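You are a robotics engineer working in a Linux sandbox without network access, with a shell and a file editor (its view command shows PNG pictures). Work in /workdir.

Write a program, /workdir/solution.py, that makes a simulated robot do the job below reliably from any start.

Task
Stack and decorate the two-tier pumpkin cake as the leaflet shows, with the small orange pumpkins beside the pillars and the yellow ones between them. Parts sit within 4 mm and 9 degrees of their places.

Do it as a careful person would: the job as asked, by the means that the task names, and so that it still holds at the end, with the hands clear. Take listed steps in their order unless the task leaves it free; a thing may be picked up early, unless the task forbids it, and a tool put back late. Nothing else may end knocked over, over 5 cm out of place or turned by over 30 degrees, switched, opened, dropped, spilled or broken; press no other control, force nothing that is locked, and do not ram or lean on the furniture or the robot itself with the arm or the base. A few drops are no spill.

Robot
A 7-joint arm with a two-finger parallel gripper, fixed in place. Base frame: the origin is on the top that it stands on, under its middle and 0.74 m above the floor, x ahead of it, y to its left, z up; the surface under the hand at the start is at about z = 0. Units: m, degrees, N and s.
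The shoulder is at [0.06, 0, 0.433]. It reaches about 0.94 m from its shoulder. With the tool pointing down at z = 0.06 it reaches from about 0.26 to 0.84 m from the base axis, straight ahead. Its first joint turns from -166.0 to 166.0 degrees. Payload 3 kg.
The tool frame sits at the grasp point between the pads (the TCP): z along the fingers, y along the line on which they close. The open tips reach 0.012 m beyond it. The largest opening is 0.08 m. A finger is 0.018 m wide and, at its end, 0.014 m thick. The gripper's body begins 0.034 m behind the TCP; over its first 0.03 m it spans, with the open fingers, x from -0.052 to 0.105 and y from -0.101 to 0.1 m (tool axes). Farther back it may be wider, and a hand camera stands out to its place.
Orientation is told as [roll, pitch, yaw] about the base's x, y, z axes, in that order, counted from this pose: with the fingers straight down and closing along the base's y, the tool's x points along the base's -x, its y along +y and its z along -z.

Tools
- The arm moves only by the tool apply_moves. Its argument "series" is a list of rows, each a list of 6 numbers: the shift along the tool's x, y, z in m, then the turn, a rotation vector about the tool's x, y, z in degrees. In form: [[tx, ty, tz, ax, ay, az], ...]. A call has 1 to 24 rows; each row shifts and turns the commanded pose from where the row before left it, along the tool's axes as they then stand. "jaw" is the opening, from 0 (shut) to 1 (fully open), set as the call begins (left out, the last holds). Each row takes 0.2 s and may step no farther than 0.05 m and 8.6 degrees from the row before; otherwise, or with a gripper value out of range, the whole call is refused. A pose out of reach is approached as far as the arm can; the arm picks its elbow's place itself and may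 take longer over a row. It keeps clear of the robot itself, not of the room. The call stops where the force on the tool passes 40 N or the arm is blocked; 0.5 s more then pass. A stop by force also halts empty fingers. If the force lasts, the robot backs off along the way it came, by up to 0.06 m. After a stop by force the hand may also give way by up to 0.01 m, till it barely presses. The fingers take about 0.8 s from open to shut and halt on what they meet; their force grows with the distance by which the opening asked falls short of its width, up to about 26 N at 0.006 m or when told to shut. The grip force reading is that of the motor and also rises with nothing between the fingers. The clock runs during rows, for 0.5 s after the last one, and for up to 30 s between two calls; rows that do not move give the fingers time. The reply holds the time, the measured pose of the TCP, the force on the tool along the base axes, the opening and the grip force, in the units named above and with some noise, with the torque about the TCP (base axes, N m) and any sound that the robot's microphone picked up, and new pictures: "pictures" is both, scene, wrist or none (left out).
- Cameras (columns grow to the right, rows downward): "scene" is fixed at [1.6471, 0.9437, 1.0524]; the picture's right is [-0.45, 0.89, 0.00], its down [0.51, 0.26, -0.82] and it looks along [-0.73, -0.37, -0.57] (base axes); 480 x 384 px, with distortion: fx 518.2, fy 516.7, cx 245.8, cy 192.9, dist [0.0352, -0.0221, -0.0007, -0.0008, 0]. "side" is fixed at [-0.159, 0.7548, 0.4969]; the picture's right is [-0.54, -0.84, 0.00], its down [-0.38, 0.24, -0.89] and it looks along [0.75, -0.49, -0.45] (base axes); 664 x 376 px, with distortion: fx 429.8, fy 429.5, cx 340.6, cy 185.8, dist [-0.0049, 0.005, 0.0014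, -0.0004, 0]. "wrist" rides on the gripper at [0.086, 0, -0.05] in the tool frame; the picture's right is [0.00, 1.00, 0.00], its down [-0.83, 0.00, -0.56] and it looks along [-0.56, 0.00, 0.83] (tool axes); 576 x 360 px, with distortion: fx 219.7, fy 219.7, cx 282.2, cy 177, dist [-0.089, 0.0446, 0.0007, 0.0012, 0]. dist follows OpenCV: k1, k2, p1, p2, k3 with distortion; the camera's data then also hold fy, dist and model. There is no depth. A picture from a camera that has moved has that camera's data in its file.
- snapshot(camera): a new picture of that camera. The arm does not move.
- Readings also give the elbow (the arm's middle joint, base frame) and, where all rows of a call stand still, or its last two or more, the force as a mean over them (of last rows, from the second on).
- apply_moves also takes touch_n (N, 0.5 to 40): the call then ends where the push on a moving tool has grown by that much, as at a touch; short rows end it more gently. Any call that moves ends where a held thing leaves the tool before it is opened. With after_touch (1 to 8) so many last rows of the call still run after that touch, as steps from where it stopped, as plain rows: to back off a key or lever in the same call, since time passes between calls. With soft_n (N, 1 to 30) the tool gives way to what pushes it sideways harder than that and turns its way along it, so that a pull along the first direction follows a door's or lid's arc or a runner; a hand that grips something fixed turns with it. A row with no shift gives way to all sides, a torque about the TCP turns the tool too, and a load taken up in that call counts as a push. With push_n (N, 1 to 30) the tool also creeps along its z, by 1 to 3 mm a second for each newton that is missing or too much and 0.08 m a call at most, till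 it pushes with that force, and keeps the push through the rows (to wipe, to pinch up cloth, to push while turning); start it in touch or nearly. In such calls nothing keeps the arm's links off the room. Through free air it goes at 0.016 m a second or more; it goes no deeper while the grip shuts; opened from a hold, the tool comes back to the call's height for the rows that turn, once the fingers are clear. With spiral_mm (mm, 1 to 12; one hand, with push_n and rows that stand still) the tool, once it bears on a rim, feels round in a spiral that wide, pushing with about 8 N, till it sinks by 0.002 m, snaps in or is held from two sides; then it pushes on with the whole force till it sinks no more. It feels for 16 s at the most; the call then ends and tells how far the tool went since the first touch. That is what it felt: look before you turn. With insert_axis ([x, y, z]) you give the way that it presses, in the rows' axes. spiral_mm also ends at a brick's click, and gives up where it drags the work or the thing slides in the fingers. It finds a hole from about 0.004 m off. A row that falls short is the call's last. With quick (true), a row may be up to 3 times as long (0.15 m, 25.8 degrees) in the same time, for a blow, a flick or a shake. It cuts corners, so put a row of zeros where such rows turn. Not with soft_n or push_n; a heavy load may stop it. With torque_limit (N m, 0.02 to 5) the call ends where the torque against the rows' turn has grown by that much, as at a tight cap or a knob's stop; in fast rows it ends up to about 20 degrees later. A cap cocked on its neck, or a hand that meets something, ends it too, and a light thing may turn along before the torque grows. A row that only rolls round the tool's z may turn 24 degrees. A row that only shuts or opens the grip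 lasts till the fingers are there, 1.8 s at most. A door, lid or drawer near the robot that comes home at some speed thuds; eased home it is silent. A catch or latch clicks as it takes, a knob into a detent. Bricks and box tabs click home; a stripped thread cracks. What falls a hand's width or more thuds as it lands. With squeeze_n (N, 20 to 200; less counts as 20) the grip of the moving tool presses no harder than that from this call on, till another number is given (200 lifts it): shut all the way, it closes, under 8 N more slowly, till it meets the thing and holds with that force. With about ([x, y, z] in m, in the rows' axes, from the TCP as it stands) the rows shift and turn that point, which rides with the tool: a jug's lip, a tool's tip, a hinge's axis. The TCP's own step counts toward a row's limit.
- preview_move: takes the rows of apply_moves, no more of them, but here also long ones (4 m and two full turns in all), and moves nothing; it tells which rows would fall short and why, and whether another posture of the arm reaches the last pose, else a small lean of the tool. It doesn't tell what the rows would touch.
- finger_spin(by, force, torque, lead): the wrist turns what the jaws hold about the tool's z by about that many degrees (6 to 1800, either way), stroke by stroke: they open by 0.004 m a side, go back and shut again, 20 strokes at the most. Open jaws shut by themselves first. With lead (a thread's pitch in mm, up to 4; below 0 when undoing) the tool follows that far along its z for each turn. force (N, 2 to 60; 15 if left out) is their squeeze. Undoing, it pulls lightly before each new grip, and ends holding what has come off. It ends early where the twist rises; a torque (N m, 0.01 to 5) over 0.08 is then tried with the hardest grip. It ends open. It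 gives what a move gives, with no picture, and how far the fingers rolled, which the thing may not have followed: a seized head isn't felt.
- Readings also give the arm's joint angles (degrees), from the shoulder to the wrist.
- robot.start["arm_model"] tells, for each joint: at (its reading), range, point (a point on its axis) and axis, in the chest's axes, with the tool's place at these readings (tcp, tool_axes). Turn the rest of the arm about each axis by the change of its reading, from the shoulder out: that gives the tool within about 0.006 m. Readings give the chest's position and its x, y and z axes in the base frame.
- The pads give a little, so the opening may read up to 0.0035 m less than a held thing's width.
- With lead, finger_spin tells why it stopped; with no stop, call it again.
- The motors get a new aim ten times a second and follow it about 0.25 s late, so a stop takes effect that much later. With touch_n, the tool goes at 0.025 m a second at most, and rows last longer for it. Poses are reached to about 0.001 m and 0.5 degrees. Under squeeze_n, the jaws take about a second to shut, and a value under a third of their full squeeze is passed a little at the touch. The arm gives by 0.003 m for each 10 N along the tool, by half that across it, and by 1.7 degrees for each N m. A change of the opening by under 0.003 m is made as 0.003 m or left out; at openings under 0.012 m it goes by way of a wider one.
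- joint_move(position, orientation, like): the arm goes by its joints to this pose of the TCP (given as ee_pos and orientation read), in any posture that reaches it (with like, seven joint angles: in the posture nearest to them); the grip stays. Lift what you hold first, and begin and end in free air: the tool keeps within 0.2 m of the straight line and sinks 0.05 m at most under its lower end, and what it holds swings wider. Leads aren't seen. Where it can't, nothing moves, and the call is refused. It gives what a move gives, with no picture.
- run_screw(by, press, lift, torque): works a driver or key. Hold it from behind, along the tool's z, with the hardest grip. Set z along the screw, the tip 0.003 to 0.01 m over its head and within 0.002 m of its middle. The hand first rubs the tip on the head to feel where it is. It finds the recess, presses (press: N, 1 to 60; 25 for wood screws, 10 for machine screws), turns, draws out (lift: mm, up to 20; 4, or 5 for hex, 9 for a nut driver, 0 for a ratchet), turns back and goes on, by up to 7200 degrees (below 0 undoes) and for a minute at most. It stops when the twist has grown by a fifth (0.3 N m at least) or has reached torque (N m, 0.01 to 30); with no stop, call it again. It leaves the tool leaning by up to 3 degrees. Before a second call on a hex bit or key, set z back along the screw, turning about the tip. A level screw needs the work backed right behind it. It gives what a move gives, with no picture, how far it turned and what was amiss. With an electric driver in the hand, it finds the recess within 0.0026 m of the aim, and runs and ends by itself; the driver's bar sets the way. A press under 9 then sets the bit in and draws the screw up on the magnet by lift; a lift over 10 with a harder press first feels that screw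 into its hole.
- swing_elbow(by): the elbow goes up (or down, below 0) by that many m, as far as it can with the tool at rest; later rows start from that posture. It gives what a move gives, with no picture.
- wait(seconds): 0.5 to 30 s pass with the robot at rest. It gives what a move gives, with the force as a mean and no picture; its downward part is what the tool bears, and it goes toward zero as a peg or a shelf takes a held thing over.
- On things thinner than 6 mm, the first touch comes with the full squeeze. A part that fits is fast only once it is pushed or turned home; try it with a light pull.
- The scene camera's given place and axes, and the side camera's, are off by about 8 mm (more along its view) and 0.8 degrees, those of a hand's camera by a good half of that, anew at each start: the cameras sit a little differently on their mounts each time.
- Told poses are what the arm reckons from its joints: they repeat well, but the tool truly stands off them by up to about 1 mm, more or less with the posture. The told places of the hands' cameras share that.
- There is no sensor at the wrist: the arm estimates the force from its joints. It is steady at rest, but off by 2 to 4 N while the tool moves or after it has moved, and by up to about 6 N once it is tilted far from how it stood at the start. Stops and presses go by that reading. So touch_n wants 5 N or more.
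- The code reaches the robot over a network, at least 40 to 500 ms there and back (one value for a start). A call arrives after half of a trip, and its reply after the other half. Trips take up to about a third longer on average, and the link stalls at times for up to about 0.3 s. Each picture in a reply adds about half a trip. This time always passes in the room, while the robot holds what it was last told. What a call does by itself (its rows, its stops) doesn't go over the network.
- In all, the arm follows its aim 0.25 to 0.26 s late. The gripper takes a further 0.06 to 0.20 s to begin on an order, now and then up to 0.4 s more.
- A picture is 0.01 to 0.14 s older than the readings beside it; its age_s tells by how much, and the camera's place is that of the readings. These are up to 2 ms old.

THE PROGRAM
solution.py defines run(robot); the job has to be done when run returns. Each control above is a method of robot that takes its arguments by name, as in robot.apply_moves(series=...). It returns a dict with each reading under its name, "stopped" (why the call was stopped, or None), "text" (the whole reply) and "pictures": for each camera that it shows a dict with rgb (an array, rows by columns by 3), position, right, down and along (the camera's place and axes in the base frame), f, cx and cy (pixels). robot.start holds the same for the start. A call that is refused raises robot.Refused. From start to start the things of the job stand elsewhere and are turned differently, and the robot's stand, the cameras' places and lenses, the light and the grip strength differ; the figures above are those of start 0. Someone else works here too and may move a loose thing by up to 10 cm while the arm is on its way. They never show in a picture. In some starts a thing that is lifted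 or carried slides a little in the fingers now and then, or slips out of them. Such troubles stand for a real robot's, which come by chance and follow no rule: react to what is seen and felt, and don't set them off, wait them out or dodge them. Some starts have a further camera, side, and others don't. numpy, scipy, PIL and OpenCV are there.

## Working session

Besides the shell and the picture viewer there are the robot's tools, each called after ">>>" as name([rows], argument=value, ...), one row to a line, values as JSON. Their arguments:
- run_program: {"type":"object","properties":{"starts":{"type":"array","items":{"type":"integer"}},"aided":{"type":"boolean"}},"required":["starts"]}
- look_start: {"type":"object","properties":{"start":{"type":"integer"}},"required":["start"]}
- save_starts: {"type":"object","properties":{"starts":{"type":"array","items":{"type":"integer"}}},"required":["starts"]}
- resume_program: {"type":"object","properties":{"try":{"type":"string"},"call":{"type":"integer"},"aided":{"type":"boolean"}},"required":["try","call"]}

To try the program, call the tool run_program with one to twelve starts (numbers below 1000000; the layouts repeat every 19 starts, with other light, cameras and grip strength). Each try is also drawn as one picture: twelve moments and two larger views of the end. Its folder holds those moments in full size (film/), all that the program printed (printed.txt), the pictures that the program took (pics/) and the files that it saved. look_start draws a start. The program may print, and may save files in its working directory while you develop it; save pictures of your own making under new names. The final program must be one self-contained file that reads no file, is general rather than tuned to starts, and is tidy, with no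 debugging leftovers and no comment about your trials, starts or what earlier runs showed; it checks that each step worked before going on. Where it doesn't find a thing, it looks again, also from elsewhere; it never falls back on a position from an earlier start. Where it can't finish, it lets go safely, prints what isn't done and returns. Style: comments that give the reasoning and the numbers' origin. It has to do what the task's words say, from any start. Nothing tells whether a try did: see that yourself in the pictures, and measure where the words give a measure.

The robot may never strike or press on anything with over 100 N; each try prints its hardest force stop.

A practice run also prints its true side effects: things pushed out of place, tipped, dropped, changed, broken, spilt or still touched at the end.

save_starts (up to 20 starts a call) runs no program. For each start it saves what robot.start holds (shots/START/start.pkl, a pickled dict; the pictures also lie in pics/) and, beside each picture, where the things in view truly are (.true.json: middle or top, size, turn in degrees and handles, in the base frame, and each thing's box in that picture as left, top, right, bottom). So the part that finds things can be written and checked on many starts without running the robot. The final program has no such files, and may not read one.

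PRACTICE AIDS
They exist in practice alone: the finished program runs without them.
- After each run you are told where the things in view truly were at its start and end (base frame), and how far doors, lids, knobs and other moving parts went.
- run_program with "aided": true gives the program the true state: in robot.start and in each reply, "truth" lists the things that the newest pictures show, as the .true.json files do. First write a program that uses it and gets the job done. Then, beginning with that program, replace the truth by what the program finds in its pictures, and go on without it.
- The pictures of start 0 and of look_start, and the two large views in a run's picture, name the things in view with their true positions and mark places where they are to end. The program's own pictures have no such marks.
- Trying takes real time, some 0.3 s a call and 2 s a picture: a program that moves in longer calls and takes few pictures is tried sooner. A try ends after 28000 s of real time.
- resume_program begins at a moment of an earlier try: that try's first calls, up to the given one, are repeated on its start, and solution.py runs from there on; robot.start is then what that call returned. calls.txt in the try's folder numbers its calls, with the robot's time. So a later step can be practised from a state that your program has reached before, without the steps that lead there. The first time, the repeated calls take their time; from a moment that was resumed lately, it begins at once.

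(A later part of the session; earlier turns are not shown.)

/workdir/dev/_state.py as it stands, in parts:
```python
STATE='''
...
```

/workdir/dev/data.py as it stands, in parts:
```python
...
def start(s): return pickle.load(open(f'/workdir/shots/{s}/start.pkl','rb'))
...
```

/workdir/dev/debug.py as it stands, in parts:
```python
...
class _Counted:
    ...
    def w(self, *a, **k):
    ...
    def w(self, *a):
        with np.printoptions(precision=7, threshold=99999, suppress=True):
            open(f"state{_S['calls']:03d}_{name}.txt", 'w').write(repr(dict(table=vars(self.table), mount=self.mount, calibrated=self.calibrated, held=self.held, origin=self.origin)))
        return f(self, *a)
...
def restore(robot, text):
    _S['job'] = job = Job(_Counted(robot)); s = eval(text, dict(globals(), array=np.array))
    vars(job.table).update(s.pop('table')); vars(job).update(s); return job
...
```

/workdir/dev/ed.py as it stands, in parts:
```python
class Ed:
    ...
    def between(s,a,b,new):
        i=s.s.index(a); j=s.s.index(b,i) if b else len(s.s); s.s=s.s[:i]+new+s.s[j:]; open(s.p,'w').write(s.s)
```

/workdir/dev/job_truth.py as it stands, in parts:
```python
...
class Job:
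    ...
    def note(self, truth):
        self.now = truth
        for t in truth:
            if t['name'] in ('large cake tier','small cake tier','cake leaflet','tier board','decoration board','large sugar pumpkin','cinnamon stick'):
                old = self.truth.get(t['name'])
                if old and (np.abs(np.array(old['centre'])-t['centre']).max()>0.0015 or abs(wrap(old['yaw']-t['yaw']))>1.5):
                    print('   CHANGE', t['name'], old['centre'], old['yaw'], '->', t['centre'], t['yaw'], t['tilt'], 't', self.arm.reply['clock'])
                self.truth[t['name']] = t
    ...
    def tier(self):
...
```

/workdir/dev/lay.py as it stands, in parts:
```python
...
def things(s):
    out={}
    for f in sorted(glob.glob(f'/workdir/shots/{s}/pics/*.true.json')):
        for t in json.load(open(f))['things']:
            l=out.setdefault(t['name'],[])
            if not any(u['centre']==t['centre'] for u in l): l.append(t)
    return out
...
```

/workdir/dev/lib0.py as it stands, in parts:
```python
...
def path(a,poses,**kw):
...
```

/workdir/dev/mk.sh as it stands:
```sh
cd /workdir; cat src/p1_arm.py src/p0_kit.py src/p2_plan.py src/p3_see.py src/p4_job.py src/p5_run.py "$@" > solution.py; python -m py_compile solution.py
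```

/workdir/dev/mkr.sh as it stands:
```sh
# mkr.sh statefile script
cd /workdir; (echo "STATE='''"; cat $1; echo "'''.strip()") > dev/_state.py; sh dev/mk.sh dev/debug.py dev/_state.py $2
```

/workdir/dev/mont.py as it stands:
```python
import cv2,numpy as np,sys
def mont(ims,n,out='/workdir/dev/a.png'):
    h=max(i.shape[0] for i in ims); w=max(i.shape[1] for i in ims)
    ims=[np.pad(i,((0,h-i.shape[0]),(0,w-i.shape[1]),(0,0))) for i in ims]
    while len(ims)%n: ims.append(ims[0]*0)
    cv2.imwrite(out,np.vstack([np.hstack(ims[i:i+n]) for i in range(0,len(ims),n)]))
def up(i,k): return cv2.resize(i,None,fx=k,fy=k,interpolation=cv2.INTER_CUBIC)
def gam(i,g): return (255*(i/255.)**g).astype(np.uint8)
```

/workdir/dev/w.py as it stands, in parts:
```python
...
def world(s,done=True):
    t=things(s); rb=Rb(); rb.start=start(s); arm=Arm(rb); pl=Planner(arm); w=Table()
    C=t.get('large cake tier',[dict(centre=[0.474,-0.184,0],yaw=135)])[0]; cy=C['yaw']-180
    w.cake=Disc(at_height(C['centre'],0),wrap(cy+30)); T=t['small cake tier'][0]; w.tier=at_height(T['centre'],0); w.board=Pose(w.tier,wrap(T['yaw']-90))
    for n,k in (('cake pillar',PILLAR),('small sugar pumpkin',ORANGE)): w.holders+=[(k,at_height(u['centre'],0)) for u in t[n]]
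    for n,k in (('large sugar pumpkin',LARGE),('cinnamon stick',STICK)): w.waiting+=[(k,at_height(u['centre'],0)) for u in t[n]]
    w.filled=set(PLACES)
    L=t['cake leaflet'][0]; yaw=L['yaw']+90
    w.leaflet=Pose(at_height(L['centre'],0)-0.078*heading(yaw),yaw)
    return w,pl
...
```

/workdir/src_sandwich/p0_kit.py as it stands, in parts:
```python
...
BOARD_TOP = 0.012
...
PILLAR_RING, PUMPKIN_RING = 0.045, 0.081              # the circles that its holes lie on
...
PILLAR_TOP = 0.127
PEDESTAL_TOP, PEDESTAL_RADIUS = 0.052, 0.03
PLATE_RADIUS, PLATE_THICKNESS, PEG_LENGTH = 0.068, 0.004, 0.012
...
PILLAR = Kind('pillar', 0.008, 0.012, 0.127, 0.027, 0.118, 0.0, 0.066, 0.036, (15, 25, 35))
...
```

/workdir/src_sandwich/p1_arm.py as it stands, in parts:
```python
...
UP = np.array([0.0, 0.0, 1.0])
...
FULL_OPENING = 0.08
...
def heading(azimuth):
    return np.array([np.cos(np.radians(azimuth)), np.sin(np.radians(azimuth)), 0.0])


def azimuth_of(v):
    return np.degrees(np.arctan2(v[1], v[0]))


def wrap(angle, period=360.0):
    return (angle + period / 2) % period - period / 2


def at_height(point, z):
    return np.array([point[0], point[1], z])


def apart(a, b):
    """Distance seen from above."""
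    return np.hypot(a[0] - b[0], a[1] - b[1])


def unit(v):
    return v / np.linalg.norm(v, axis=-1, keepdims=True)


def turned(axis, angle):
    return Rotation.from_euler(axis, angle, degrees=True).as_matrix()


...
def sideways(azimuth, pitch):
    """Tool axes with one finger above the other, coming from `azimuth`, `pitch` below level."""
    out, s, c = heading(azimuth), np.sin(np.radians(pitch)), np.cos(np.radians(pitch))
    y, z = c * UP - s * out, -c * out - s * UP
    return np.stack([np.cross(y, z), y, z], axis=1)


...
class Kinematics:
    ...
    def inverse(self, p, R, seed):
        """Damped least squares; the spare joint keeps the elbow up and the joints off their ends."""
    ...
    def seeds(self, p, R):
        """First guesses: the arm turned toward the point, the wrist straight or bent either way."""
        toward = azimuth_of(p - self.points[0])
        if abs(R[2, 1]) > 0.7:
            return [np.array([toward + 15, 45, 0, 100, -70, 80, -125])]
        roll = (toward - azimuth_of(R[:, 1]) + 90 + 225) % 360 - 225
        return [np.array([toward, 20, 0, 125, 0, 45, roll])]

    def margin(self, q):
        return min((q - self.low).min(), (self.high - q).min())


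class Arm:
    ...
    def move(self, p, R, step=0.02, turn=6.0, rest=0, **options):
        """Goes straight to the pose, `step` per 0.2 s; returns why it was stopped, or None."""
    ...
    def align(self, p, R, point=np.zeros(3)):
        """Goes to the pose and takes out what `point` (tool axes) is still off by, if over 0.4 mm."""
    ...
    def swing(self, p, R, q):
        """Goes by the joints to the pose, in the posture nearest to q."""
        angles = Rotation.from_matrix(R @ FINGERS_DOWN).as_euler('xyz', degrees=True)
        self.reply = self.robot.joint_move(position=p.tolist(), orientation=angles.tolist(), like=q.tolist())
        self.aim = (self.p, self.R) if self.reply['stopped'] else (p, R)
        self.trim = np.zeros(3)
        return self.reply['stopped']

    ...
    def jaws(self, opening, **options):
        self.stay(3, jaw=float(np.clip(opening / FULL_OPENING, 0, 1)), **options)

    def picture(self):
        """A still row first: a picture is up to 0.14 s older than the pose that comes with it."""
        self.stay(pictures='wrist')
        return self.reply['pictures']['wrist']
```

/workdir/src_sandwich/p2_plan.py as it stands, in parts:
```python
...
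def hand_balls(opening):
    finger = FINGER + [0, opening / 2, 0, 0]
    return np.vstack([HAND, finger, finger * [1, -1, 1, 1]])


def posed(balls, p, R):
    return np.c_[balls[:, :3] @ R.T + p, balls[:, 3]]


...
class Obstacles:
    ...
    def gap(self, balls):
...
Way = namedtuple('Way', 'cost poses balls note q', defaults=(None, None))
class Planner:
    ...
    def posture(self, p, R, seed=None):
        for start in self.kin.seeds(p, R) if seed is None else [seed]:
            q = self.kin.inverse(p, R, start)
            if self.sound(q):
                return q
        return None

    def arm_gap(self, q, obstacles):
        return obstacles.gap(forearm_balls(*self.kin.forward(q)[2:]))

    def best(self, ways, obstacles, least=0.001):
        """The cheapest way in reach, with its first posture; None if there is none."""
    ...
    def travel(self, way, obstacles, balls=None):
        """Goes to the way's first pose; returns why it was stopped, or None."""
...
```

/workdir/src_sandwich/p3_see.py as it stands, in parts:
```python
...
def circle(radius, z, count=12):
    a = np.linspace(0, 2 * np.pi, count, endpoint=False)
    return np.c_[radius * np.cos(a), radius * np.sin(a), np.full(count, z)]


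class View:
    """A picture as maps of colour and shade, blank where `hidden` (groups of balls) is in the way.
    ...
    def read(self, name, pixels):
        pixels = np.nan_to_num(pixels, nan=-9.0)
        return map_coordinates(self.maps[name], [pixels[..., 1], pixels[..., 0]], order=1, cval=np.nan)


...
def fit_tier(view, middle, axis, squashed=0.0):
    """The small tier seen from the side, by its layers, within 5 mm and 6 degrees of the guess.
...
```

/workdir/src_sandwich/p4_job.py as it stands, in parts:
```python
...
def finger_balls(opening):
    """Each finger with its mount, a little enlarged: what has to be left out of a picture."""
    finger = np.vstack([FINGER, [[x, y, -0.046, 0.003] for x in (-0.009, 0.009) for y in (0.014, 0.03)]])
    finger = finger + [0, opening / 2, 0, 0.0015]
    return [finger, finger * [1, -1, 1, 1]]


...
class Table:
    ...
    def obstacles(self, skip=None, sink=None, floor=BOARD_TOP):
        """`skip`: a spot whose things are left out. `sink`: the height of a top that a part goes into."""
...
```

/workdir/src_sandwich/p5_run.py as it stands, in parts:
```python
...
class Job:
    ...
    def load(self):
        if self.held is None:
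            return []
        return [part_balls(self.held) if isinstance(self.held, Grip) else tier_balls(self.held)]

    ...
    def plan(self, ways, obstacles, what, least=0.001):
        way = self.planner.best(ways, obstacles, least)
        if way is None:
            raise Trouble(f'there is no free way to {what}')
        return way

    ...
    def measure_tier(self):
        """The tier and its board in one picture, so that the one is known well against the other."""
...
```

```bash
cd /workdir; cat dev/lib.py dev/lay.py dev/data.py dev/ed.py; head -c 1500 runs/092_start9/calls.txt
```

```text
import sys,time,warnings
exec(''.join(open(f'/workdir/src/{n}.py').read() for n in ('p1_arm','p0_kit','p2_plan','p3_see','p4_job')))
from data import *
np.set_printoptions(suppress=True,precision=2,linewidth=200)
def fingers(d):
    f=np.vstack([FINGER,[[x,y,-0.046,0.003] for x in(-0.009,0.009) for y in (0.014,0.03)]])+[0,d['w']/2,0,0.0015]
    return [posed(f*[1,s,1,1],d['ee_pos'],d['R']) for s in (1,-1)]
def V(d,mount=np.zeros(6)): return View(d,mount,fingers(d) if 'w' in d else ())
def T(d,name): return [t for t in d['truth'] if t['name']==name]
M=pickle.load(open('/workdir/dev/mounts.pkl','rb'))
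NM={'pillar':'cake pillar','orange pumpkin':'small sugar pumpkin','yellow pumpkin':'small sugar pumpkin','large pumpkin':'large sugar pumpkin','cinnamon stick':'cinnamon stick'}
KIND={k.name:k for k in (PILLAR,ORANGE,YELLOW,LARGE,STICK)}
def patch(d,v,P,r=30,k=3,text=''):
    u=v.pixels(P); im=up(cv2.getRectSubPix(bgr(d),(2*r,2*r),tuple(map(float,u))),k); cv2.drawMarker(im,(r*k,r*k),(0,255,0),0,8,1)
    cv2.putText(im,text,(2,12),0,0.45,(0,0,255),1); return im
import json,glob,numpy as np
def things(s):
    out={}
    for f in sorted(glob.glob(f'/workdir/shots/{s}/pics/*.true.json')):
        for t in json.load(open(f))['things']:
            l=out.setdefault(t['name'],[])
            if not any(u['centre']==t['centre'] for u in l): l.append(t)
    return out
if __name__=='__main__':
  for s in range(19):
    t=things(s); C=t['large cake tier'][0]; T=t['small cake tier'][0]; Lf=t.get('cake leaflet',[dict(centre=[0,0],yaw=0)])[0]
    d=np.array(C['centre'][:2])-T['centre'][:2]; by=(T['yaw'])%360-180; cy=C['yaw']%360-180
    print(s,'T',T['centre'][:2],'by',by,'cy',cy,'dist %.3f'%np.linalg.norm(d),'dir rel board %.0f'%((np.degrees(np.arctan2(d[1],d[0]))-by)%360),'leaf',Lf['centre'][:2],Lf['yaw'],'reach %.3f'%np.hypot(T['centre'][0]-.06,T['centre'][1]),'side' if glob.glob(f'/workdir/shots/{s}/pics/*side.png') else '')
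import pickle,glob,cv2,numpy as np
from mont import *
def files(s,tag='*'): return sorted(glob.glob(f'/workdir/runs/06[56]_start{s}/s???_{tag}.pkl'))
def load(f):
    d=pickle.load(open(f,'rb')); d['rgb']=cv2.imdecode(d['png'],1); return d
def shots(s,tag='*'): return [load(f) for f in files(s,tag)]
def start(s): return pickle.load(open(f'/workdir/shots/{s}/start.pkl','rb'))
def bgr(d): return d['rgb'][...,::-1].copy()
def rs(run,n):
    d=load(glob.glob(f'/workdir/runs/{run}/s{n:03d}_*.pkl')[0]); return d
def show(items,n=3,k=1):
    ims=[]
    for run,i in items:
        d=rs(run,i); im=up(bgr(d),k) if k!=1 else bgr(d); cv2.putText(im,f"{run} {i} {d['tag']}",(2,14),0,0.5,(0,0,255),1); ims.append(im)
    mont(ims,n)
class Ed:
    def __init__(s,n): s.p=f'/workdir/src/{n}.py'; s.s=open(s.p).read()
    def __call__(s,a,b):
        assert s.s.count(a)==1,(s.s.count(a),a)
        s.s=s.s.replace(a,b); open(s.p,'w').write(s.s)
    def between(s,a,b,new):
        i=s.s.index(a); j=s.s.index(b,i) if b else len(s.s); s.s=s.s[:i]+new+s.s[j:]; open(s.p,'w').write(s.s)
1 3.6 s joint_move
2 4.4 s apply_moves
3 8.1 s joint_move
4 8.9 s apply_moves
5 13.8 s joint_move
6 14.6 s apply_moves
7 16.7 s joint_move
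8 17.6 s apply_moves
9 20.4 s joint_move
10 21.2 s apply_moves
11 24.1 s joint_move
12 24.9 s apply_moves
13 28.7 s joint_move
14 29.5 s apply_moves
15 35.0 s joint_move
16 35.8 s apply_moves
17 39.4 s apply_moves
18 41.5 s joint_move
19 43.1 s apply_moves
20 44.2 s apply_moves
21 45.6 s apply_moves
22 47.3 s apply_moves
23 48.6 s apply_moves
24 49.8 s apply_moves
25 53.2 s joint_move
26 54.0 s apply_moves
27 56.0 s apply_moves
28 57.4 s apply_moves
29 58.6 s apply_moves
30 59.9 s apply_moves
31 61.1 s apply_moves
32 62.3 s apply_moves
33 63.5 s apply_moves
34 66.3 s apply_moves
35 67.8 s apply_moves
36 69.2 s apply_moves
37 70.2 s apply_moves
38 71.0 s apply_moves
39 73.6 s apply_moves
40 76.5 s joint_move
41 77.3 s apply_moves
42 78.5 s apply_moves
43 80.0 s apply_moves
44 81.4 s apply_moves
45 82.6 s apply_moves
46 83.8 s apply_moves
47 87.5 s joint_move
48 88.4 s apply_moves
49 90.4 s apply_moves
50 91.2 s apply_moves
51 92.6 s apply_moves
52 93.8 s apply_moves
53 95.1 s apply_moves
54 96.3 s apply_moves
55 97.5 s apply_moves
56 98.7 s apply_moves
57 101.5 s apply_moves
58 103.2 s apply_moves
59 104.3 s apply_moves
60 105.4 s apply_moves
61 106.2 s apply_moves
62 108.7 s apply_moves
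63 112.0 s joint_move
64 112.9 s apply_moves
65 114.0 s apply_moves
66 115.6 s apply_moves
67 117.2 s apply_moves
68 118.5 s apply_moves
69 119.8 s apply_m
```

```bash
cd /workdir; python3 - <<'E'
import pickle
d=pickle.load(open('shots/11/start.pkl','rb')); print(d.keys()); print(d['text'][:600])
E
grep -h "^.* pick " runs/06[56]_start*/log.txt 2>/dev/null | head -3; ls runs/066_start3 | head -8; grep -l "squeeze\|grip" runs/066_start3/*.txt; head -c 900 runs/066_start3/printed.txt; head -20 runs/066_start3/log.txt | cut -c1-200; python3 dev/lay.py
```

```text
dict_keys(['stopped', 'text', 'clock', 'ee_pos', 'orientation', 'contact_force', 'moment', 'grip_width', 'grip_force', 'joint angles', 'elbow', 'chest position', 'chest axes', 'pictures', 'arm_model'])
clock: 0.0
ee_pos: [0.4301, 0.2253, 0.371]
orientation: [0.1, 0.0, -0.1]
contact_force: [0.0, 0.0, 0.0]
moment: [0.0, 0.0, 0.0]
grip_width: 0.08
grip_force: 0.1
joint angles: [29.2, -15.2, 2.1, 144.8, 0.8, 50.3, 30.8]
elbow: [0.056, 0.001, 0.7601]
chest position: [-0.0, 0.0002, 0.433]
chest axes: [[1.0, 0.0, 0.0], [0.0, 1.0, 0.0], [0.0, 0.0, 1.0]]
calls.txt
film
film.png
pics
printed.txt
s000_high.pkl
s001_calib.pkl
s002_calib.pkl
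pick pillar [ 33  41  -1 102 -18  25  49] w 0.0152 0.0152 43.9 None ([-0.9, 0.1, 0.5], 0) t 35.2
 set [ 32  15   0 137 -33  22  82] None w 0.0152 ([-0.3, -0.3, -0.0], 0)
   over ([-1.2, 0.0, 0.6], 0)
   probe 0 0 ['-0.4/0.5', '-1.0/-0.0', '-1.5/0.3', '-1.6/0.1', '-1.7/0.2']
   sunk None [-1.   0.6  0.3] -65.3
   done (array([ 0. , -0.5]), [0.012, 0.127], 0) t 58.1
pick pillar [ 31  49   0  86 -14  32  42] w 0.0152 0.0152 44.5 None ([-0.2, -0.1, 0.6], 0) t 71.0
 set [  35    8    0  145   31   30 -112] None w 0.0152 ([-0.3, -0.2, 0.5], 0)
   over ([-0.1, 0.2, -0.5], 0)
   probe 0 0 ['0.2/-0.0', '0.3/0.2', '0.3/0.1', '1.0/0.3', '1.1/-0.3']
   sunk None [-1.6  0.7 -0.1] -64.7
   done (array([-0. ,  0.5]), [0.012, 0.127], 0) t 97.4
pick pillar [ 26  62   0  62  12  44 -42] w 0.0152 0.0152 44.4 None ([0.4, -0.2, 0.8], 0) t 111.3
 set [  25    9    0  142   25   36 -127] None w 0.0152 ([0.1, -0 T [0.757, 0.209] by 3.0 cy 0.0 dist 0.296 dir rel board 168 leaf [0.465, -0.025] 180.0 reach 0.728 side
1 T [0.676, -0.42] by -40.0 cy -45.0 dist 0.311 dir rel board 171 leaf [0.275, -0.379] 134.0 reach 0.746 side
2 T [0.733, 0.237] by -5.0 cy 0.0 dist 0.269 dir rel board 181 leaf [0.403, -0.033] 173.0 reach 0.714 side
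3 T [0.736, 0.23] by 5.0 cy 0.0 dist 0.272 dir rel board 170 leaf [0.487, -0.025] -176.0 reach 0.714 side
4 T [0.763, 0.248] by 0.0 cy 0.0 dist 0.298 dir rel board 179 leaf [0, 0] 0 reach 0.745 side
5 T [0.775, 0.211] by 1.0 cy 0.0 dist 0.313 dir rel board 171 leaf [0, 0] 0 reach 0.745 side
6 T [0.749, 0.232] by 3.0 cy 0.0 dist 0.285 dir rel board 172 leaf [0.462, -0.028] 179.0 reach 0.727 side
7 T [0.757, 0.234] by 11.0 cy 0.0 dist 0.293 dir rel board 165 leaf [0.436, -0.031] -174.0 reach 0.735 side
8 T [0.734, 0.234] by -6.0 cy 0.0 dist 0.270 dir rel board 182 leaf [0, 0] 0 reach 0.713 sidehead: cannot open 'runs/066_start3/log.txt' for reading: No such file or directory
Traceback (most recent call last):
  File "/workdir/dev/lay.py", line 11, in <module>
    t=things(s); C=t['large cake tier'][0]; T=t['small cake tier'][0]; Lf=t.get('cake leaflet',[dict(centre=[0,0],yaw=0)])[0]
                   ~^^^^^^^^^^^^^^^^^^^
KeyError: 'large cake tier'
```

```bash
cd /workdir; for d in runs/06[56]_start*; do echo -n "$(basename $d): $(grep -m1 '^pick pillar' $d/printed.txt | sed 's/.* w //' | cut -d' ' -f3)  "; done; echo; grep -h -i "F \[" runs/033_start0/printed.txt | tail -3 | cut -c1-150; python3 - <<'E'
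import sys; sys.path.insert(0,'dev')
from w import *
for s in range(19):
    t=things(s)
    try: w,pl=world(s)
    except Exception as e: print(s,'no',e); continue
    d=w.cake.middle-w.tier; print(s,'T',w.tier[:2]*1e3,'board',w.board.yaw,'cake dist %.0f az %.0f'%(np.linalg.norm(d)*1e3,azimuth_of(d)),'cakeyaw',w.cake.yaw,'leaf',w.leaflet.middle[:2]*1e3,w.leaflet.yaw)
E
```

```text
065_start0: 26.1  066_start1: 30.3  066_start10: 40.4  066_start11: 43.9  066_start12: 40.9  066_start2: 37.1  066_start3: 43.9  066_start4: 43.4  066_start5: 21.4  066_start6: 38.0  066_start7: 25.5  066_start8: 24.4  066_start9: 29.5  
go [0.7112 0.2344 0.0908] err mm [ 0.4 -0.6 -0.6] deg [ 0.3 -0.4 -0.2] F [1.4, -4.4, -3.0] M [0.08, -0.02, -0.02] w 0.0025 25.8 q [  36   56   -8   96
0 T [757. 209.] board 93.0 cake dist 296 az 171 cakeyaw 30.0 leaf [465.  53.] 270.0
1 T [ 676. -420.] board 50.0 cake dist 311 az 131 cakeyaw -15.0 leaf [ 331.11 -324.82] 224.0
2 T [733. 237.] board 85.0 cake dist 269 az 176 cakeyaw 30.0 leaf [412.51  44.42] 263.0
3 T [736. 230.] board 95.0 cake dist 272 az 175 cakeyaw 30.0 leaf [481.56  52.81] -86.0
4 no 'cake leaflet'
5 no 'cake leaflet'
6 T [749. 232.] board 93.0 cake dist 285 az 175 cakeyaw 30.0 leaf [463.36  49.99] 269.0
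7 T [757. 234.] board 101.0 cake dist 293 az 176 cakeyaw 30.0 leaf [427.85  46.57] -84.0
8 no 'cake leaflet'
9 no 'cake leaflet'
10 no 'cake leaflet'
11 T [781. 246.] board 101.0 cake dist 316 az 178 cakeyaw 30.0 leaf [451.72  51.95] 268.0
12 T [766. 165.] board 89.0 cake dist 304 az 172 cakeyaw 30.0 leaf [485.72  -1.05] 268.0
13 T [717. 237.] board 86.0 cake dist 253 az 176 cakeyaw 30.0 leaf [473.  50.] 270.0
14 no 'cake leaflet'
15 T [798. 186.] board 104.0 cake dist 334 az 177 cakeyaw 30.0 leaf [437.72   0.95] 268.0
16 T [753. 240.] board 95.0 cake dist 288 az 177 cakeyaw 30.0 leaf [439.72  52.95] 268.0
17 T [810. 198.] board 105.0 cake dist 345 az 179 cakeyaw 30.0 leaf [410.2   2.7] -85.0
18 T [759. 237.] board 91.0 cake dist 295 az 176 cakeyaw 30.0 leaf [489.36  49.99] 269.0
```

```bash
cd /workdir; python3 - <<'E'
import sys; sys.path.insert(0,'dev')
from w import *
t=things(0)
for n in t: print(n,[ (u['centre'],u.get('size'),u['yaw']) for u in t[n]][:3])
E
python3 - <<'E'
s=open('/workdir/dev/w.py').read()
s=s.replace("L=t['cake leaflet'][0]; yaw","L=t.get('cake leaflet',[dict(centre=w.cake.middle+0.28*heading(cy-90),yaw=cy+180)])[0]; yaw")
open('/workdir/dev/w.py','w').write(s)
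E
cat > dev/t.py <<'E'
import sys; sys.path.insert(0,'/workdir/dev')
from w import *
BITE=0.013
def rim_pose(middle,azimuth,tilt,opening,back=0.0,down=0.0,least=None,floor=0.0135):
    out,t,lever=heading(azimuth),np.radians(tilt),PEDESTAL_RADIUS+PLATE_RADIUS
    rim=at_height(middle,PEDESTAL_TOP)+(lever*np.cos(t)-PEDESTAL_RADIUS+back)*out+(lever*np.sin(t)-down)*UP
    for pitch in np.arange(tilt if least is None else least,60,0.25):
        R=sideways(azimuth,pitch); p=rim+R@[0,opening/2,BITE-0.012]
        if p[2]+R[2]@[0,-0.092,-0.046]-0.01>floor: return p,R
if __name__=='__main__':
  for tilt in (13,14,15,16,17):
    o=[]
    for w in (0.06,0.05,0.04,0.03,0.024,0.018,0.012,0.008):
        p,R=rim_pose(np.zeros(3),0,tilt,w); pitch=np.degrees(np.arcsin(-R[2,2])); d=np.radians(pitch-tilt)
        o.append('%d:%.0f/%.1f'%(w*1e3,pitch,21-BITE*1e3*np.cos(d)-(w*1e3+14)*np.sin(d)))
    print(tilt,*o)
  for s in range(19):
    w,pl=world(s); ob=w.obstacles(skip=w.board.middle,floor=0.0); line=''
    for phi in range(20,220,4):
        az=w.board.yaw+phi
        P=lambda *a,**k: rim_pose(w.tier,az,*a,**k)
        st=[((0,0.08),dict(back=0.016,down=0.003)),((0,0.08),dict(down=0.002)),((15,0.08),{}),((15,0.05),{}),((15,0.024),{}),((15,0.008),{}),((23,0.004),{})]
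        poses=[P(*a,**k) for a,k in st]; g=min(ob.gap(posed(hand_balls(a[1]),*p)) for (a,k),p in zip(st,poses))
        if g<0.001: line+='.'; continue
        way=pl.best([Way(0,poses,[hand_balls(a[1]) for a,k in st])],ob)
        line+=(str(min(9,int(g*1e3))) if way else 'x')
    print('%2d'%s,line)
E
python3 dev/t.py
```

```text
cake pillar [([0.684, 0.355, 0.07], [0.016, 0.016, 0.115], -177.0), ([0.749, 0.358, 0.07], [0.016, 0.016, 0.115], -177.0), ([0.814, 0.362, 0.07], [0.016, 0.016, 0.115], -177.0)]
small sugar pumpkin [([0.262, 0.37, 0.036], [0.025, 0.025, 0.044], -178.0), ([0.198, 0.368, 0.036], [0.025, 0.025, 0.044], -178.0), ([0.2, 0.303, 0.036], [0.025, 0.025, 0.044], -178.0)]
small cake tier [([0.757, 0.209, 0.073], [0.136, 0.136, 0.066], -177.0)]
large sugar pumpkin [([0.244, 0.21, 0.041], [0.044, 0.044, 0.054], -178.0)]
cinnamon stick [([0.159, 0.206, 0.032], [0.008, 0.008, 0.04], -178.0)]
cake leaflet [([0.465, -0.025, 0.133], [0.42, 0.193, 0.265], 180.0)]
large cake tier [([0.465, 0.255, 0.039], [0.25, 0.25, 0.078], -180.0)]
13 60:13/8.0 50:18/3.0 40:22/0.2 30:25/-1.0 24:27/-1.0 18:29/-0.4 12:31/0.6 8:32/1.5
14 60:14/8.0 50:16/5.8 40:20/2.2 30:24/0.6 24:26/0.4 18:28/0.6 12:30/1.3 8:31/2.1
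15 60:15/8.0 50:15/8.0 40:19/4.5 30:23/2.2 24:25/1.8 18:27/1.8 12:29/2.2 8:30/2.7
16 60:16/8.0 50:16/8.0 40:17/6.8 30:21/4.0 24:24/3.2 18:26/2.8 12:28/3.1 8:29/3.5
17 60:17/8.0 50:17/8.0 40:17/8.0 30:20/5.7 24:22/4.6 18:24/3.9 12:26/3.9 8:28/4.1
 0 .....4.............xxxxxxxxx..........xxxxxxxxxxxx
 1 .....698...........xxxxxxxxxx........xxxxxxxxxxxxx
 2 .....695.................xxxxxxxxx....xxxxxxxxxxxx
 3 ......................xxxxxx............xxxxxxxxxx
 4 .....5998.............xxxxxxxxx........xxxxxxxxxxx
 5 .....3xx3..........xxxxxxxxx..........xxxxxxxxxxxx
 6 .....42...............xxxxxxxx........xxxxxxxxxxxx
 7 ...................xxxxxxxx........xxxxxxxxxxxxxxx
 8 .....597.................xxxxxxx.........xxxxxxxxx
 9 .....399................xxxxxxx.........xxxxxxxxxx
10 .....49993................xxxxxxx..........xxxxxxx
11 .....xx6..........xxxxxxxxxxx.....xxxxxxxxxxxxxxxx
12 .....399............xxxxxxxxxx.........xxxxxxxxxxx
13 .....64...................xxxx.x..........xxxxxxxx
14 .....3994...88xxxxxxxxxxx.....xxxxxxxxxxxxxxxxxxxx
15 .....499963...3xxxxxxxxxxxxx....xxxxxxxxxxxxxxxxxx
16 .....54..............xxxxxxxxx......xxxxxxxxxxxxxx
17 .....499999....xxxxxxxxxxx....xxxxxxxxxxxxxxxxxxxx
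18 .....597..............xxxxxxxxx.........xxxxxxxxxx
```

```bash
cd /workdir; cat > dev/t2.py <<'E'
import sys; sys.path.insert(0,'/workdir/dev')
from t import *
st=[((0,0.08),dict(back=0.016,down=0.003)),((0,0.08),dict(down=0.002)),((15,0.08),{}),((15,0.05),{}),((15,0.024),{}),((15,0.008),{}),((23,0.004),{})]
for s in (3,7):
    w,pl=world(s); ob=w.obstacles(skip=w.board.middle,floor=0.0)
    print([ (round(apart(p,w.tier)*1e3),round(azimuth_of(p-w.tier)-w.board.yaw)) for k,p in w.holders if k is PILLAR])
    for phi in (8,12,32,36,40,44,48):
        az=w.board.yaw+phi
        print(s,phi,*[why(ob,posed(hand_balls(a[1]),*rim_pose(w.tier,az,*a,**k)))[:7] for a,k in st])
rng=np.random.default_rng(0)
for s in (0,3,7):
  w,pl=world(s); ob=w.obstacles(skip=w.board.middle,floor=0.0)
  for phi in (40,110,120,130,180,200,320):
    for flip in (1,-1):
      p,R=rim_pose(w.tier,w.board.yaw+phi,15,0.008); R=R*[flip,flip,1]; out=[]
      for i in range(25):
        q=pl.kin.seeds(p,R)[0]+0.0; q[4]=rng.uniform(-150,150); q[5]=rng.uniform(-30,150); q[6]=rng.uniform(-200,110); q[2]=rng.uniform(-30,30)
        q=pl.kin.inverse(p,R,q)
        if q is not None and not any(np.abs(q-o).max()<40 for o in out): out.append(q)
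      print(s,phi,flip,why(ob,posed(hand_balls(0.008),p,R))[:7],*['%s m%.0f g%.0f'%(np.round(q).astype(int),pl.kin.margin(q),pl.arm_gap(q,ob)*1e3) for q in sorted(out,key=lambda q:-pl.kin.margin(q))[:2]])
print(pl.kin.low,pl.kin.high)
E
python3 dev/t2.py
```

```text
[(163, 23), (150, 0), (164, -24)]
3 8 -12r12   -6r12    6r12   -8r12   -8r12  -12r12   -6r12 
3 12  -3r12   -4r12    7r12   -7r12   -4r12   -2r12   -4r12 
3 32  -6r12   -4r12    8r12   -7r12   -5r12   -5r12   -4r12 
3 36  -0r12   -2r12    9r12   -3r12   -3r12   -0r12   -2r12 
3 40   3r103   4r103   6r103  -3r103   2r103   5r103   2r103
3 44  -6r12   -4r12   -5r12  -14r103  -7r103  -6r12   -7r103
3 48 -20r12  -14r12  -16r12  -19r103 -19r12  -19r12  -19r12 
[(163, 24), (150, 0), (164, -23)]
7 8 -13r12   -6r12    6r12   -9r12   -9r12  -13r12   -8r12 
7 12  -3r12   -4r12    7r12   -7r12   -4r12   -3r12   -3r12 
7 32  -6r12   -4r12    8r12   -7r12   -6r12   -5r12   -5r12 
7 36  -1r12   -3r12    9r12   -4r12   -4r12   -1r12   -3r12 
7 40   3r103   5r12    8r103  -1r103   3r103   5r103   3r103
7 44  -6r12   -0r103   1r103 -10r103  -5r103  -4r12   -5r103
7 48 -13r12   -5r103  -3r103 -17r103  -9r103  -9r12   -9r103
0 40 1   8r12  [  35   62   -4   83  -76   57 -131] m37 g17
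0 40 -1   8r12  [ 32  62   0  83 -79  60  49] m37 g17 [ 67  76 -46  87 -28  35  31] m23 g-7
0 110 1  34r103
0 110 -1  36r103
0 120 1  31box  [ 13  50   0 105 151  37 -76] m13 g91
0 120 -1  44box  [  8  51   5 104 150  36 100] m14 g83
0 130 1  13box  [ 10  51   0 103 133  40 -69] m31 g86 [-37  83  44 107 -35 -27  45] m6 g-19
0 130 -1  24box  [-12  56  24 100 129  28  97] m22 g61 [  66   81  -57  110  160   70 -208] m1 g77
0 180 1  49box  [  0  70   0  68  67  71 -44] m29 g22
0 180 -1  49box 
0 200 1  57box 
0 200 -1 107box 
0 320 1   8r12 
0 320 -1   8r12 
3 40 1   5r103 [  34   60    0   86  -81   60 -129] m39 g24
3 40 -1   9r12  [ 34  60   0  86 -81  60  51] m39 g24 [ 78  82 -54  92  -9  31  21] m17 g-9
3 110 1  12r103
3 110 -1  12r103
3 120 1  19r103 [ 17  49  -2 108 151  39 -76] m13 g82
3 120 -1  43r103 [ 12  49   3 108 151  38 100] m13 g85
3 130 1  16r12  [ 26  51 -14 108 138  48 -63] m26 g92 [ -48   97   60   89 -163    0 -204] m1 g-78
3 130 -1  30box  [  6  50   6 106 133  38 106] m13 g83 [ -49   98   60   89 -160    0  -29] m1 g-82
3 180 1  14box  [-12  69  19  74  49  61 -42] m30 g18
3 180 -1  14box  [ -30   79   45   76   16   51 -208] m1 g2
3 200 1  47box 
3 200 -1  85box 
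3 320 1   7r12 
3 320 -1   7r12 
7 40 1   5r103 [  33   60    0   86  -87   55 -129] m39 g18 [   2   71   41   88 -117   80 -134] m28 g11
7 40 -1   7r12  [ 33  60   0  86 -87  55  51] m39 g18 [ 75  81 -53  92 -17  24  23] m18 g-16
7 110 1  32r103 [ 16  51  -1 103 157  36 -78] m7 g82
7 110 -1  43r103 [ 13  51   3 103 157  35  99] m7 g84
7 120 1  24box  [ 11  52   3 102 139  37 -72] m25 g91 [-30  80  41 106 -30 -32  47] m1 g11
7 120 -1  37box  [  9  52   5 102 139  36 106] m13 g89 [  68   80  -56  109  161   64 -208] m1 g57
7 130 1  20box  [ 10  53   1 100 122  41 -64] m42 g87 [-42  89  51 105 -37 -14  35] m10 g-39
7 130 -1  20box  [ -38   93   51   77 -140  -14  -41] m6 g-77 [  5  53   7  99 121  38 114] m5 g87
7 180 1  72box  [  6  78 -10  53  70  82 -41] m21 g54
7 180 -1 112box  [ -27   93   57   56   -4   65 -200] m6 g0
7 200 1 100box 
7 200 -1 153box 
7 320 1   9r12 
7 320 -1   9r12 
[-164.  -99. -164.    6. -164.  -33. -209.] [164.  99. 164. 174. 164. 179. 119.]
```

```bash
cd /workdir; python3 - <<'E'
import sys; sys.path.insert(0,'dev')
from ed import Ed
Ed('p1_arm')("""        if abs(R[2, 1]) > 0.7:
            return [np.array([toward + 15, 45, 0, 100, -70, 80, -125])]
""","""        if abs(R[2, 1]) > 0.7:
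            left = np.sign(wrap(azimuth_of(R[:, 2]) - toward))
            return [np.array([toward - 10 * left, 50, 0, 100, 90 * left, 60, -90 + 35 * left])]
""")
E
cat > dev/t2.py <<'E'
import sys; sys.path.insert(0,'/workdir/dev')
from t import *
st=[((0,0.08),dict(back=0.016,down=0.003)),((15,0.05),{}),((15,0.008),{})]
def ch(g): return str(min(9,int(g*1e3/3)))
print('pickup phi 100..220 step 4 | place az-cakeyaw+30 = 0..350 step 10')
for s in range(19):
    w,pl=world(s); ob=w.obstacles(skip=w.board.middle,floor=0.0); line=''
    for phi in range(100,220,4):
        az=w.board.yaw+phi
        poses=[rim_pose(w.tier,az,*a,**k) for a,k in st]; g=min(ob.gap(posed(hand_balls(a[1]),*p)) for (a,k),p in zip(st,poses))
        if g<0.001: line+='.'; continue
        way=pl.best([Way(0,poses,[hand_balls(a[1]) for a,k in st])],ob)
        line+=(ch(min(g,pl.arm_gap(way.q,ob))) if way else 'x')
    line+=' | '; w.tier=None; ob=w.obstacles()
    for a in range(0,360,10):
        az=w.cake.yaw-30+a; R=sideways(az,5); p=at_height(w.cake.middle+0.068*heading(az),0.127)+R@[0,0.002,0.001]
        g=ob.gap(posed(hand_balls(0.004),p,R))
        if g<0.001: line+='.'; continue
        way=pl.best([Way(0,[(p,R)],[hand_balls(0.004)])],ob)
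        line+=('LR'[int(way.q[4]<0)] if way else 'x')
    print('%2d'%s,line)
E
python3 dev/t2.py
```

```text
pickup phi 100..220 step 4 | place az-cakeyaw+30 = 0..350 step 10
 0 xxxx4441..........xxxx4xxxxxxx | xxxxxxxxRRRRRRRRR..RRRL.........LLLL
 1 xx4444441........444xxxxxxxxxx | xxxxxRRRRRRRRRRRR.RRRLL.........LLLL
 2 .....xx4433442....44444444xxxx | xxxxxxxxRRRRRRRRRRRRRRL.......LLLLLL
 3 ..xx4444............xxxxxxxxxx | xxxxxxxxRRRRRRRRR..RRRLL........LLLL
 4 ..xxxx44443........4444xxxxxxx | xxxxxxxxRRRRRRRRR.RRRRL.........LLLL
 5 xxxxx444..........xxx4xxxxxxxx | xxxxxxxxRRRRRRRRRRRRRRL.........LLLL
 6 ..xxx44441........14444xxxxxxx | xxxxxxxxRRRRRRRRR..RRRL........LLLLL
 7 xxx4442........444444xxxxxxxxx | xxxxxxxxRRRRRRRRR.RRRRLL........LLLL
 8 .....xx44331.........044444xxx | xxxxxxxxRRRRRRRRRRRRRRL.........LLLL
 9 ....x444443.........04x4xxxxxx | xxxxxRRRRRRRRRRRRRRRRLL.........LLLL
10 ......xxx4442..........xx444xx | xxxxxxxxRRRRRRRR..RRRRL.........LLLL
11 xxx444442.....344444xxxxxxxxxx | xxxxxxxxRRRRRRRRRRRRRRL........LLLLL
12 xxxx444440.........0xxxxxxxxxx | xxxxxxRRRRRRRRRR..RRRLL........LLLLL
13 ......x210.1..........24444xxx | xxxxxxxxRRRRRRRRRRRRRRL.........LLLL
14 44440.....4444xxxxxxxxxxxxxxxx | xxxxxxxxRRRRRRRRRRRRRRL.........LLLL
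15 x4444440....444444xxxxxxxxxxxx | xxxxxxRRRRRRRRRR..RRRLL........LLLLL
16 .xxx444441......1444444xxxxxxx | xxxxxxxxRRRRRRRRR..RRRL........LLLLL
17 x44443....3444444xxxxxxxxxxxxx | xxxxxxRRRRRRRRRRR.RRRLLL.......LLLLL
18 ..xxx444440.........444xxxxxxx | xxxxxxxxRRRRRRRRRRRRRRL........LLLLL
```

```bash
cd /workdir; python3 - <<'E'
import sys; sys.path.insert(0,'dev')
from ed import Ed
e=Ed('p4_job')
e.between("# The small tier is wider than the jaws open",None,'''# The small tier is wider than the jaws open and would dent, so it is pinched by its plate's rim,
# one finger below and one above. The hand is 0.2 m tall that way round and has to pitch down to
# reach the low plate; pitched, the upper finger would dig into the cake before the rim is far enough
# in. So the lower finger first tips the tier on its pedestal, and then the jaws close step by step.
BITE = 0.013            # the rim's way in from the finger tips; the pads' second half begins at 10 mm
TIPPED = 15.5           # as far as is safe: the plate slides on its pedestal from about 18 degrees
CLOSING = (0.068, 0.056, 0.048, 0.042, 0.037, 0.032, 0.027, 0.022, 0.017, 0.012)
CARRIED = 7             # the least pitch at which the hand passes the large tier's side by 4 mm

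# The tier in that grip, in the tool's axes: the middle of its underside and its axis, and the
# hand's azimuth from a peg.
HeldTier = namedtuple('HeldTier', 'middle axis offset')
WELL_HELD = HeldTier(np.array([0.0, -0.004, 0.012 - BITE + PLATE_RADIUS]), turned('x', 2) @ [0, 1, 0], 60.0)


def tier_balls(held):
    """The plate's rim, the circle of the pegs' tips and the cake."""
    forward = unit(np.cross([1, 0, 0], held.axis))
    rim = circle(1, 0, 24) @ [np.cross(held.axis, forward), forward, held.axis]
    return np.vstack([np.c_[held.middle + radius * rim + rise * held.axis, np.full(len(rim), ball)]
                      for radius, rise, ball in ((0.064, 0.002, 0.004), (0.042, -0.006, 0.006), (0.03, 0.034, 0.018))])


def rim_pose(middle, azimuth, tilt, opening, out=0.0, up=0.0):
    """The lower pad under the rim of the tier, which is tipped about the pedestal's far edge.

    The hand is pitched like the plate, or by as much more as keeps it 1.5 mm over the board.
    """
    lever, angle = PEDESTAL_RADIUS + PLATE_RADIUS, np.radians(tilt)
    rim = (at_height(middle, PEDESTAL_TOP + lever * np.sin(angle) + up)
           + (lever * np.cos(angle) - PEDESTAL_RADIUS + out) * heading(azimuth))
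    for pitch in np.arange(CARRIED if up > 0 else tilt, 45, 0.25):
        R = sideways(azimuth, pitch)
        p = rim + R @ [0, opening / 2, BITE - 0.012]
        if p[2] + R[2] @ HAND_CORNER[:3] - HAND_CORNER[3] > BOARD_TOP + 0.0015:
            break
    return p, R


def pinch_stages(middle, azimuth):
    """(pose, opening) for coming in under the rim, tipping, closing and lifting."""
    under = [(0, FULL_OPENING, 0.017, -0.003), (0, FULL_OPENING, 0, -0.002)]
    tipping = [(tilt, FULL_OPENING) for tilt in np.linspace(0, TIPPED, 5)]
    closing = [(TIPPED, opening) for opening in CLOSING]
    # The plate comes to lie along the shut fingers at 22 degrees, and leaves the pedestal there.
    lifting = [(TIPPED, 0.007), (22, PLATE_THICKNESS)] + [(22, PLATE_THICKNESS, 0, up) for up in (0.012, 0.03, 0.11)]
    return [[(rim_pose(middle, azimuth, *stage), stage[1]) for stage in stages]
            for stages in (under, tipping, closing, lifting)]


def seat_pose(held, cake, pillar, rise=0.0):
    """The pose at which the peg farthest from the hand is `rise` over its seat in that pillar."""
    far = wrap(held.offset - 180, 120) + 180
    toward = np.array([np.sin(np.radians(far)), 0, -np.cos(np.radians(far))])
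    peg = held.middle + PILLAR_RING * unit(toward - (toward @ held.axis) * held.axis)
    R = sideways(pillar + far, CARRIED)
    return at_height(cake.middle + PILLAR_RING * heading(pillar), PILLAR_TOP + rise) - R @ peg, R


def carry_poses(first, last, height):
    """Stops from one pose over to another, close enough for joint moves to keep the tier level."""
    start = azimuth_of(-first[1][:, 2])
    turn = wrap(azimuth_of(-last[1][:, 2]) - start)
    return [(at_height(first[0] + share * (last[0] - first[0]), height), sideways(start + share * turn, CARRIED))
            for share in np.linspace(0, 1, int(abs(turn) / 25) + 3)]


def tier_ways(middle, yaw, cake):
    """The whole journey, as the wrist must not flip on it; best from midway between two pegs.

    `yaw` is the azimuth of a peg. The note holds the azimuth of the hand, the pillar for the far
    peg and the poses of the carry.
    """
    for azimuth in yaw + np.arange(0, 360, 2):
        held = WELL_HELD._replace(offset=wrap(azimuth - yaw, 120))
        if abs(held.offset) < 20:
            continue
        under, _, closing, lifting = pinch_stages(middle, azimuth)
        taking = [((under[0][0][0] + 0.1 * UP, under[0][0][1]), FULL_OPENING), under[0], closing[2], lifting[0]]
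        holding = np.vstack([hand_balls(PLATE_THICKNESS), tier_balls(held)])
        for pillar, height in itertools.product(cake.yaw + np.array([0, 120, 240]), (0.22, 0.28, 0.34)):
            seat = seat_pose(held, cake, pillar, -0.01)
            carry = carry_poses(lifting[-1][0], seat, height)
            poses = [pose for pose, _ in taking] + carry + [seat]
            balls = [hand_balls(opening) for _, opening in taking] + [holding] * len(carry) + [hand_balls(0.004)]
            yield Way((60 - abs(held.offset)) / 30 + height, poses, balls, (azimuth, pillar, carry))
''')
Ed('p2_plan')("FINGER = np.vstack(","HAND_CORNER = np.array([0.0, -0.092, -0.046, 0.010])    # the lowest ball when the fingers lie one above the other\nFINGER = np.vstack(")
E
cat > dev/t2.py <<'E'
import sys; sys.path.insert(0,'/workdir/dev')
from w import *
for s in range(19):
    w,pl=world(s); ob=w.obstacles(skip=w.board.middle,floor=0.0); t0=time.time()
    way=pl.best(tier_ways(w.tier,w.board.yaw+60,w.cake),ob)
    if not way: print(s,'none'); continue
    qs=[way.q]
    for p in way.poses[1:]: qs.append(pl.posture(*p,qs[-1]))
    print(s,'phi %.0f pillar %.0f h %.2f cost %.2f'%(way.note[0]-w.board.yaw,way.note[1],way.note[2][0][0][2],way.cost),'gap',[int(1e3*ob.gap(posed(b,*p))) for p,b in zip(way.poses,way.balls)],'arm %.0f'%(1e3*min(pl.arm_gap(q,ob) for q in qs)),'m %.0f'%min(map(pl.kin.margin,qs)),np.round(qs[3]).astype(int),np.round(qs[-1]).astype(int),'%.1fs'%(time.time()-t0))
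E
python3 dev/t2.py
```

```text
0 phi 120 pillar 150 h 0.28 cost 1.01 gap [78, 13, 14, 13, 102, 57, 30, 27, 47, 94, 86, 5] arm 50 m 11 [ 12  50   1 105 151  37 -77] [  9  64   0  78  42 112 -66] 8.5s
1 phi 120 pillar 105 h 0.22 cost 0.83 gap [90, 13, 14, 13, 83, 37, 10, 6, 26, 54, 33, 5] arm 72 m 23 [-40  53   0 100 136  38 -68] [-45  67   0  73  34 117 -69] 8.6s
2 phi 132 pillar 150 h 0.22 cost 1.31 gap [65, 13, 14, 13, 67, 59, 39, 40, 68, 59, 47, 34, 5] arm 79 m 13 [ 14  49   1 108 149  39 -77] [ 12  72   0  63  36 122 -65] 18.1s
3 phi 120 pillar 150 h 0.28 cost 1.02 gap [66, 13, 14, 13, 109, 65, 35, 28, 42, 81, 86, 5] arm 56 m 11 [ 14  49   1 108 151  39 -78] [  9  64   0  78  42 112 -66] 10.9s
4 phi 126 pillar 150 h 0.22 cost 1.14 gap [75, 13, 14, 13, 80, 46, 18, 15, 40, 51, 33, 5] arm 78 m 11 [ 15  52   0 101 149  35 -75] [ 10  68   0  71  39 117 -65] 17.3s
5 phi 122 pillar 150 h 0.28 cost 1.06 gap [80, 13, 14, 13, 104, 58, 31, 29, 51, 98, 86, 5] arm 55 m 11 [ 12  52   0 101 149  35 -75] [  9  66   0  76  41 114 -66] 10.8s
6 phi 122 pillar 150 h 0.22 cost 1.01 gap [72, 13, 14, 13, 76, 41, 15, 11, 32, 51, 33, 5] arm 70 m 11 [ 14  50   1 105 150  38 -77] [  9  66   0  76  41 114 -66] 13.1s
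7 phi 120 pillar 150 h 0.28 cost 0.89 gap [71, 13, 14, 13, 91, 50, 27, 23, 47, 96, 86, 5] arm 52 m 20 [ 13  52   0 102 139  38 -71] [  9  64   0  78  42 112 -66] 7.4s
8 phi 132 pillar 150 h 0.22 cost 1.34 gap [65, 13, 14, 13, 67, 40, 15, 9, 23, 60, 47, 34, 5] arm 64 m 11 [ 14  49   1 108 150  39 -77] [ 12  72   0  63  36 122 -65] 12.9s
9 phi 122 pillar 105 h 0.22 cost 1.01 gap [51, 13, 14, 13, 56, 56, 20, 9, 26, 49, 33, 5] arm 65 m 11 [-38  49   1 107 151  39 -77] [-44  68   0  71  33 119 -69] 8.8s
10 phi 138 pillar 150 h 0.22 cost 1.52 gap [71, 13, 14, 13, 74, 35, 11, 9, 30, 62, 49, 37, 5] arm 61 m 12 [ 14  49   1 107 149  39 -77] [ 14  77   0  53  33 127 -65] 9.3s
11 phi 120 pillar 150 h 0.22 cost 0.83 gap [102, 13, 14, 13, 78, 39, 18, 17, 42, 54, 33, 5] arm 80 m 20 [ 14  55   0  96 138  36 -68] [  9  64   0  78  42 112 -66] 8.6s
12 phi 122 pillar 150 h 0.22 cost 0.97 gap [84, 13, 14, 13, 88, 40, 12, 8, 30, 54, 33, 5] arm 69 m 13 [  8  50   0 105 148  38 -76] [  5  65   0  77  36 115 -68] 8.5s
13 phi 128 pillar 150 h 0.22 cost 1.31 gap [49, 8, 13, 9, 52, 45, 17, 15, 40, 47, 33, 5] arm 68 m 7 [ 15  47   1 112 156  40 -81] [ 11  69   0  68  38 118 -65] 7.9s
14 phi 114 pillar 150 h 0.28 cost 1.09 gap [81, 13, 8, 13, 74, 41, 29, 42, 79, 86, 5] arm 74 m 35 [ 11  60   0  86 120  37 -56] [  7  61   0  85  45 108 -66] 16.8s
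15 phi 120 pillar 150 h 0.22 cost 0.82 gap [97, 13, 14, 13, 62, 28, 11, 18, 53, 57, 33, 5] arm 75 m 31 [  7  55   0  95 125  39 -62] [  4  64   0  79  38 113 -68] 9.2s
16 phi 120 pillar 150 h 0.22 cost 0.96 gap [70, 13, 14, 13, 74, 46, 19, 14, 36, 51, 33, 5] arm 77 m 10 [ 15  51   1 104 151  37 -76] [  9  64   0  78  42 112 -66] 14.8s
17 phi 120 pillar 150 h 0.28 cost 0.88 gap [84, 13, 12, 13, 80, 43, 25, 37, 71, 100, 86, 5] arm 77 m 33 [  8  57   0  91 123  38 -60] [  4  64   0  79  38 113 -68] 11.6s
18 phi 124 pillar 150 h 0.22 cost 1.08 gap [76, 13, 14, 13, 80, 44, 17, 14, 37, 51, 33, 5] arm 75 m 11 [ 15  51   0 102 150  36 -76] [ 10  67   0  73  40 115 -65] 10.8s
```

```bash
cd /workdir; cat > dev/e.py <<'E'
def run(robot):
    job=restore(robot,STATE); arm,table=job.arm,job.table
    arm.jaws(FULL_OPENING,squeeze_n=200); job.measure_tier()
    ob=table.obstacles(skip=table.board.middle,floor=0.0)
    way=job.plan(tier_ways(table.tier,table.board.yaw+60,table.cake),ob,'tier'); az,pillar,carry=way.note; print('az',az,way.q); e=heading(az)
    job.travel(way); arm.align(*way.poses[1])
    def rep(tag):
        pic=arm.picture(); t=[t for t in arm.reply['truth'] if t['name']=='small cake tier'][0]
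        e=at_height(-arm.R[:,2],0); e=unit(e)
        a=np.radians(t['tilt']); ax=np.cos(a)*UP-np.sin(a)*e; c=c0=t['centre']-0.021*ax
        f=fit_tier(View(pic,job.mount,[posed(b,arm.p,arm.R) for b in finger_balls(arm.width)]),c,ax)
        if f: c,ax=f[:2]
        rim=c+PLATE_RADIUS*unit(e-(e@ax)*ax); rim0=c0+PLATE_RADIUS*unit(e-(e@ax)*ax)
        print(tag,'' if f else 'nofit','z %.1f tilt %.1f/%d pitch %.1f'%(c[2]*1e3,np.degrees(np.arcsin(-ax@e)),t['tilt'],np.degrees(np.arcsin(-arm.R[2,2]))),'rim',arm.R.T@(rim-arm.p)*1e3*[1,1,-1]+[0,arm.width*500,12],arm.R.T@(rim0-arm.p)*1e3*[1,1,-1]+[0,arm.width*500,12],'roll %.1f'%((arm.R.T@ax*57.3)[0]),arm.force,arm.width,arm.squeeze,t['yaw'])
        return c
    c=rep('start')
    under,tipping,closing,lifting=pinch_stages(c,az)
    arm.move(*under[1][0],step=0.004); arm.align(*under[1][0]); rep('under')
    for pose,_ in tipping: arm.move(*pose,step=0.002,turn=1)
    rep('tipped')
    for pose,w in closing:
        if w>0.045: arm.move(*pose,step=0.002,turn=1); arm.jaws(w)
        else: arm.move(*pose,step=0.002,turn=1,jaw=w/0.08)
        if w in (0.048,0.027,0.012): rep('w')
    arm.move(*lifting[0][0],step=0.002,turn=1); arm.jaws(0.0); rep('shut')
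    for pose,_ in lifting[1:]: arm.move(*pose,step=0.003,turn=1.5); rep('lift')
    for pose in carry:
        q=job.planner.posture(*pose,arm.q); arm.swing(*pose,q)
    rep('carried')
    arm.move(*seat_pose(WELL_HELD._replace(offset=wrap(az-table.board.yaw-60,120)),table.cake,pillar,0.08)); rep('over')
    robot.wait(seconds=10); rep('wait')
E
sh dev/mkr.sh runs/092_start5/state242_take_tier.txt dev/e.py; ls runs/092_start5/state2*
```

```text
runs/092_start5/state216_add_part.txt
runs/092_start5/state226_set_in.txt
runs/092_start5/state240_stack_tier.txt
runs/092_start5/state242_take_tier.txt
runs/092_start5/state269_sight_held_tier.txt
runs/092_start5/state272_sight_held_tier.txt
runs/092_start5/state285_survey.txt
runs/092_start5/state291_stack_tier.txt
runs/092_start5/state293_take_tier.txt
```

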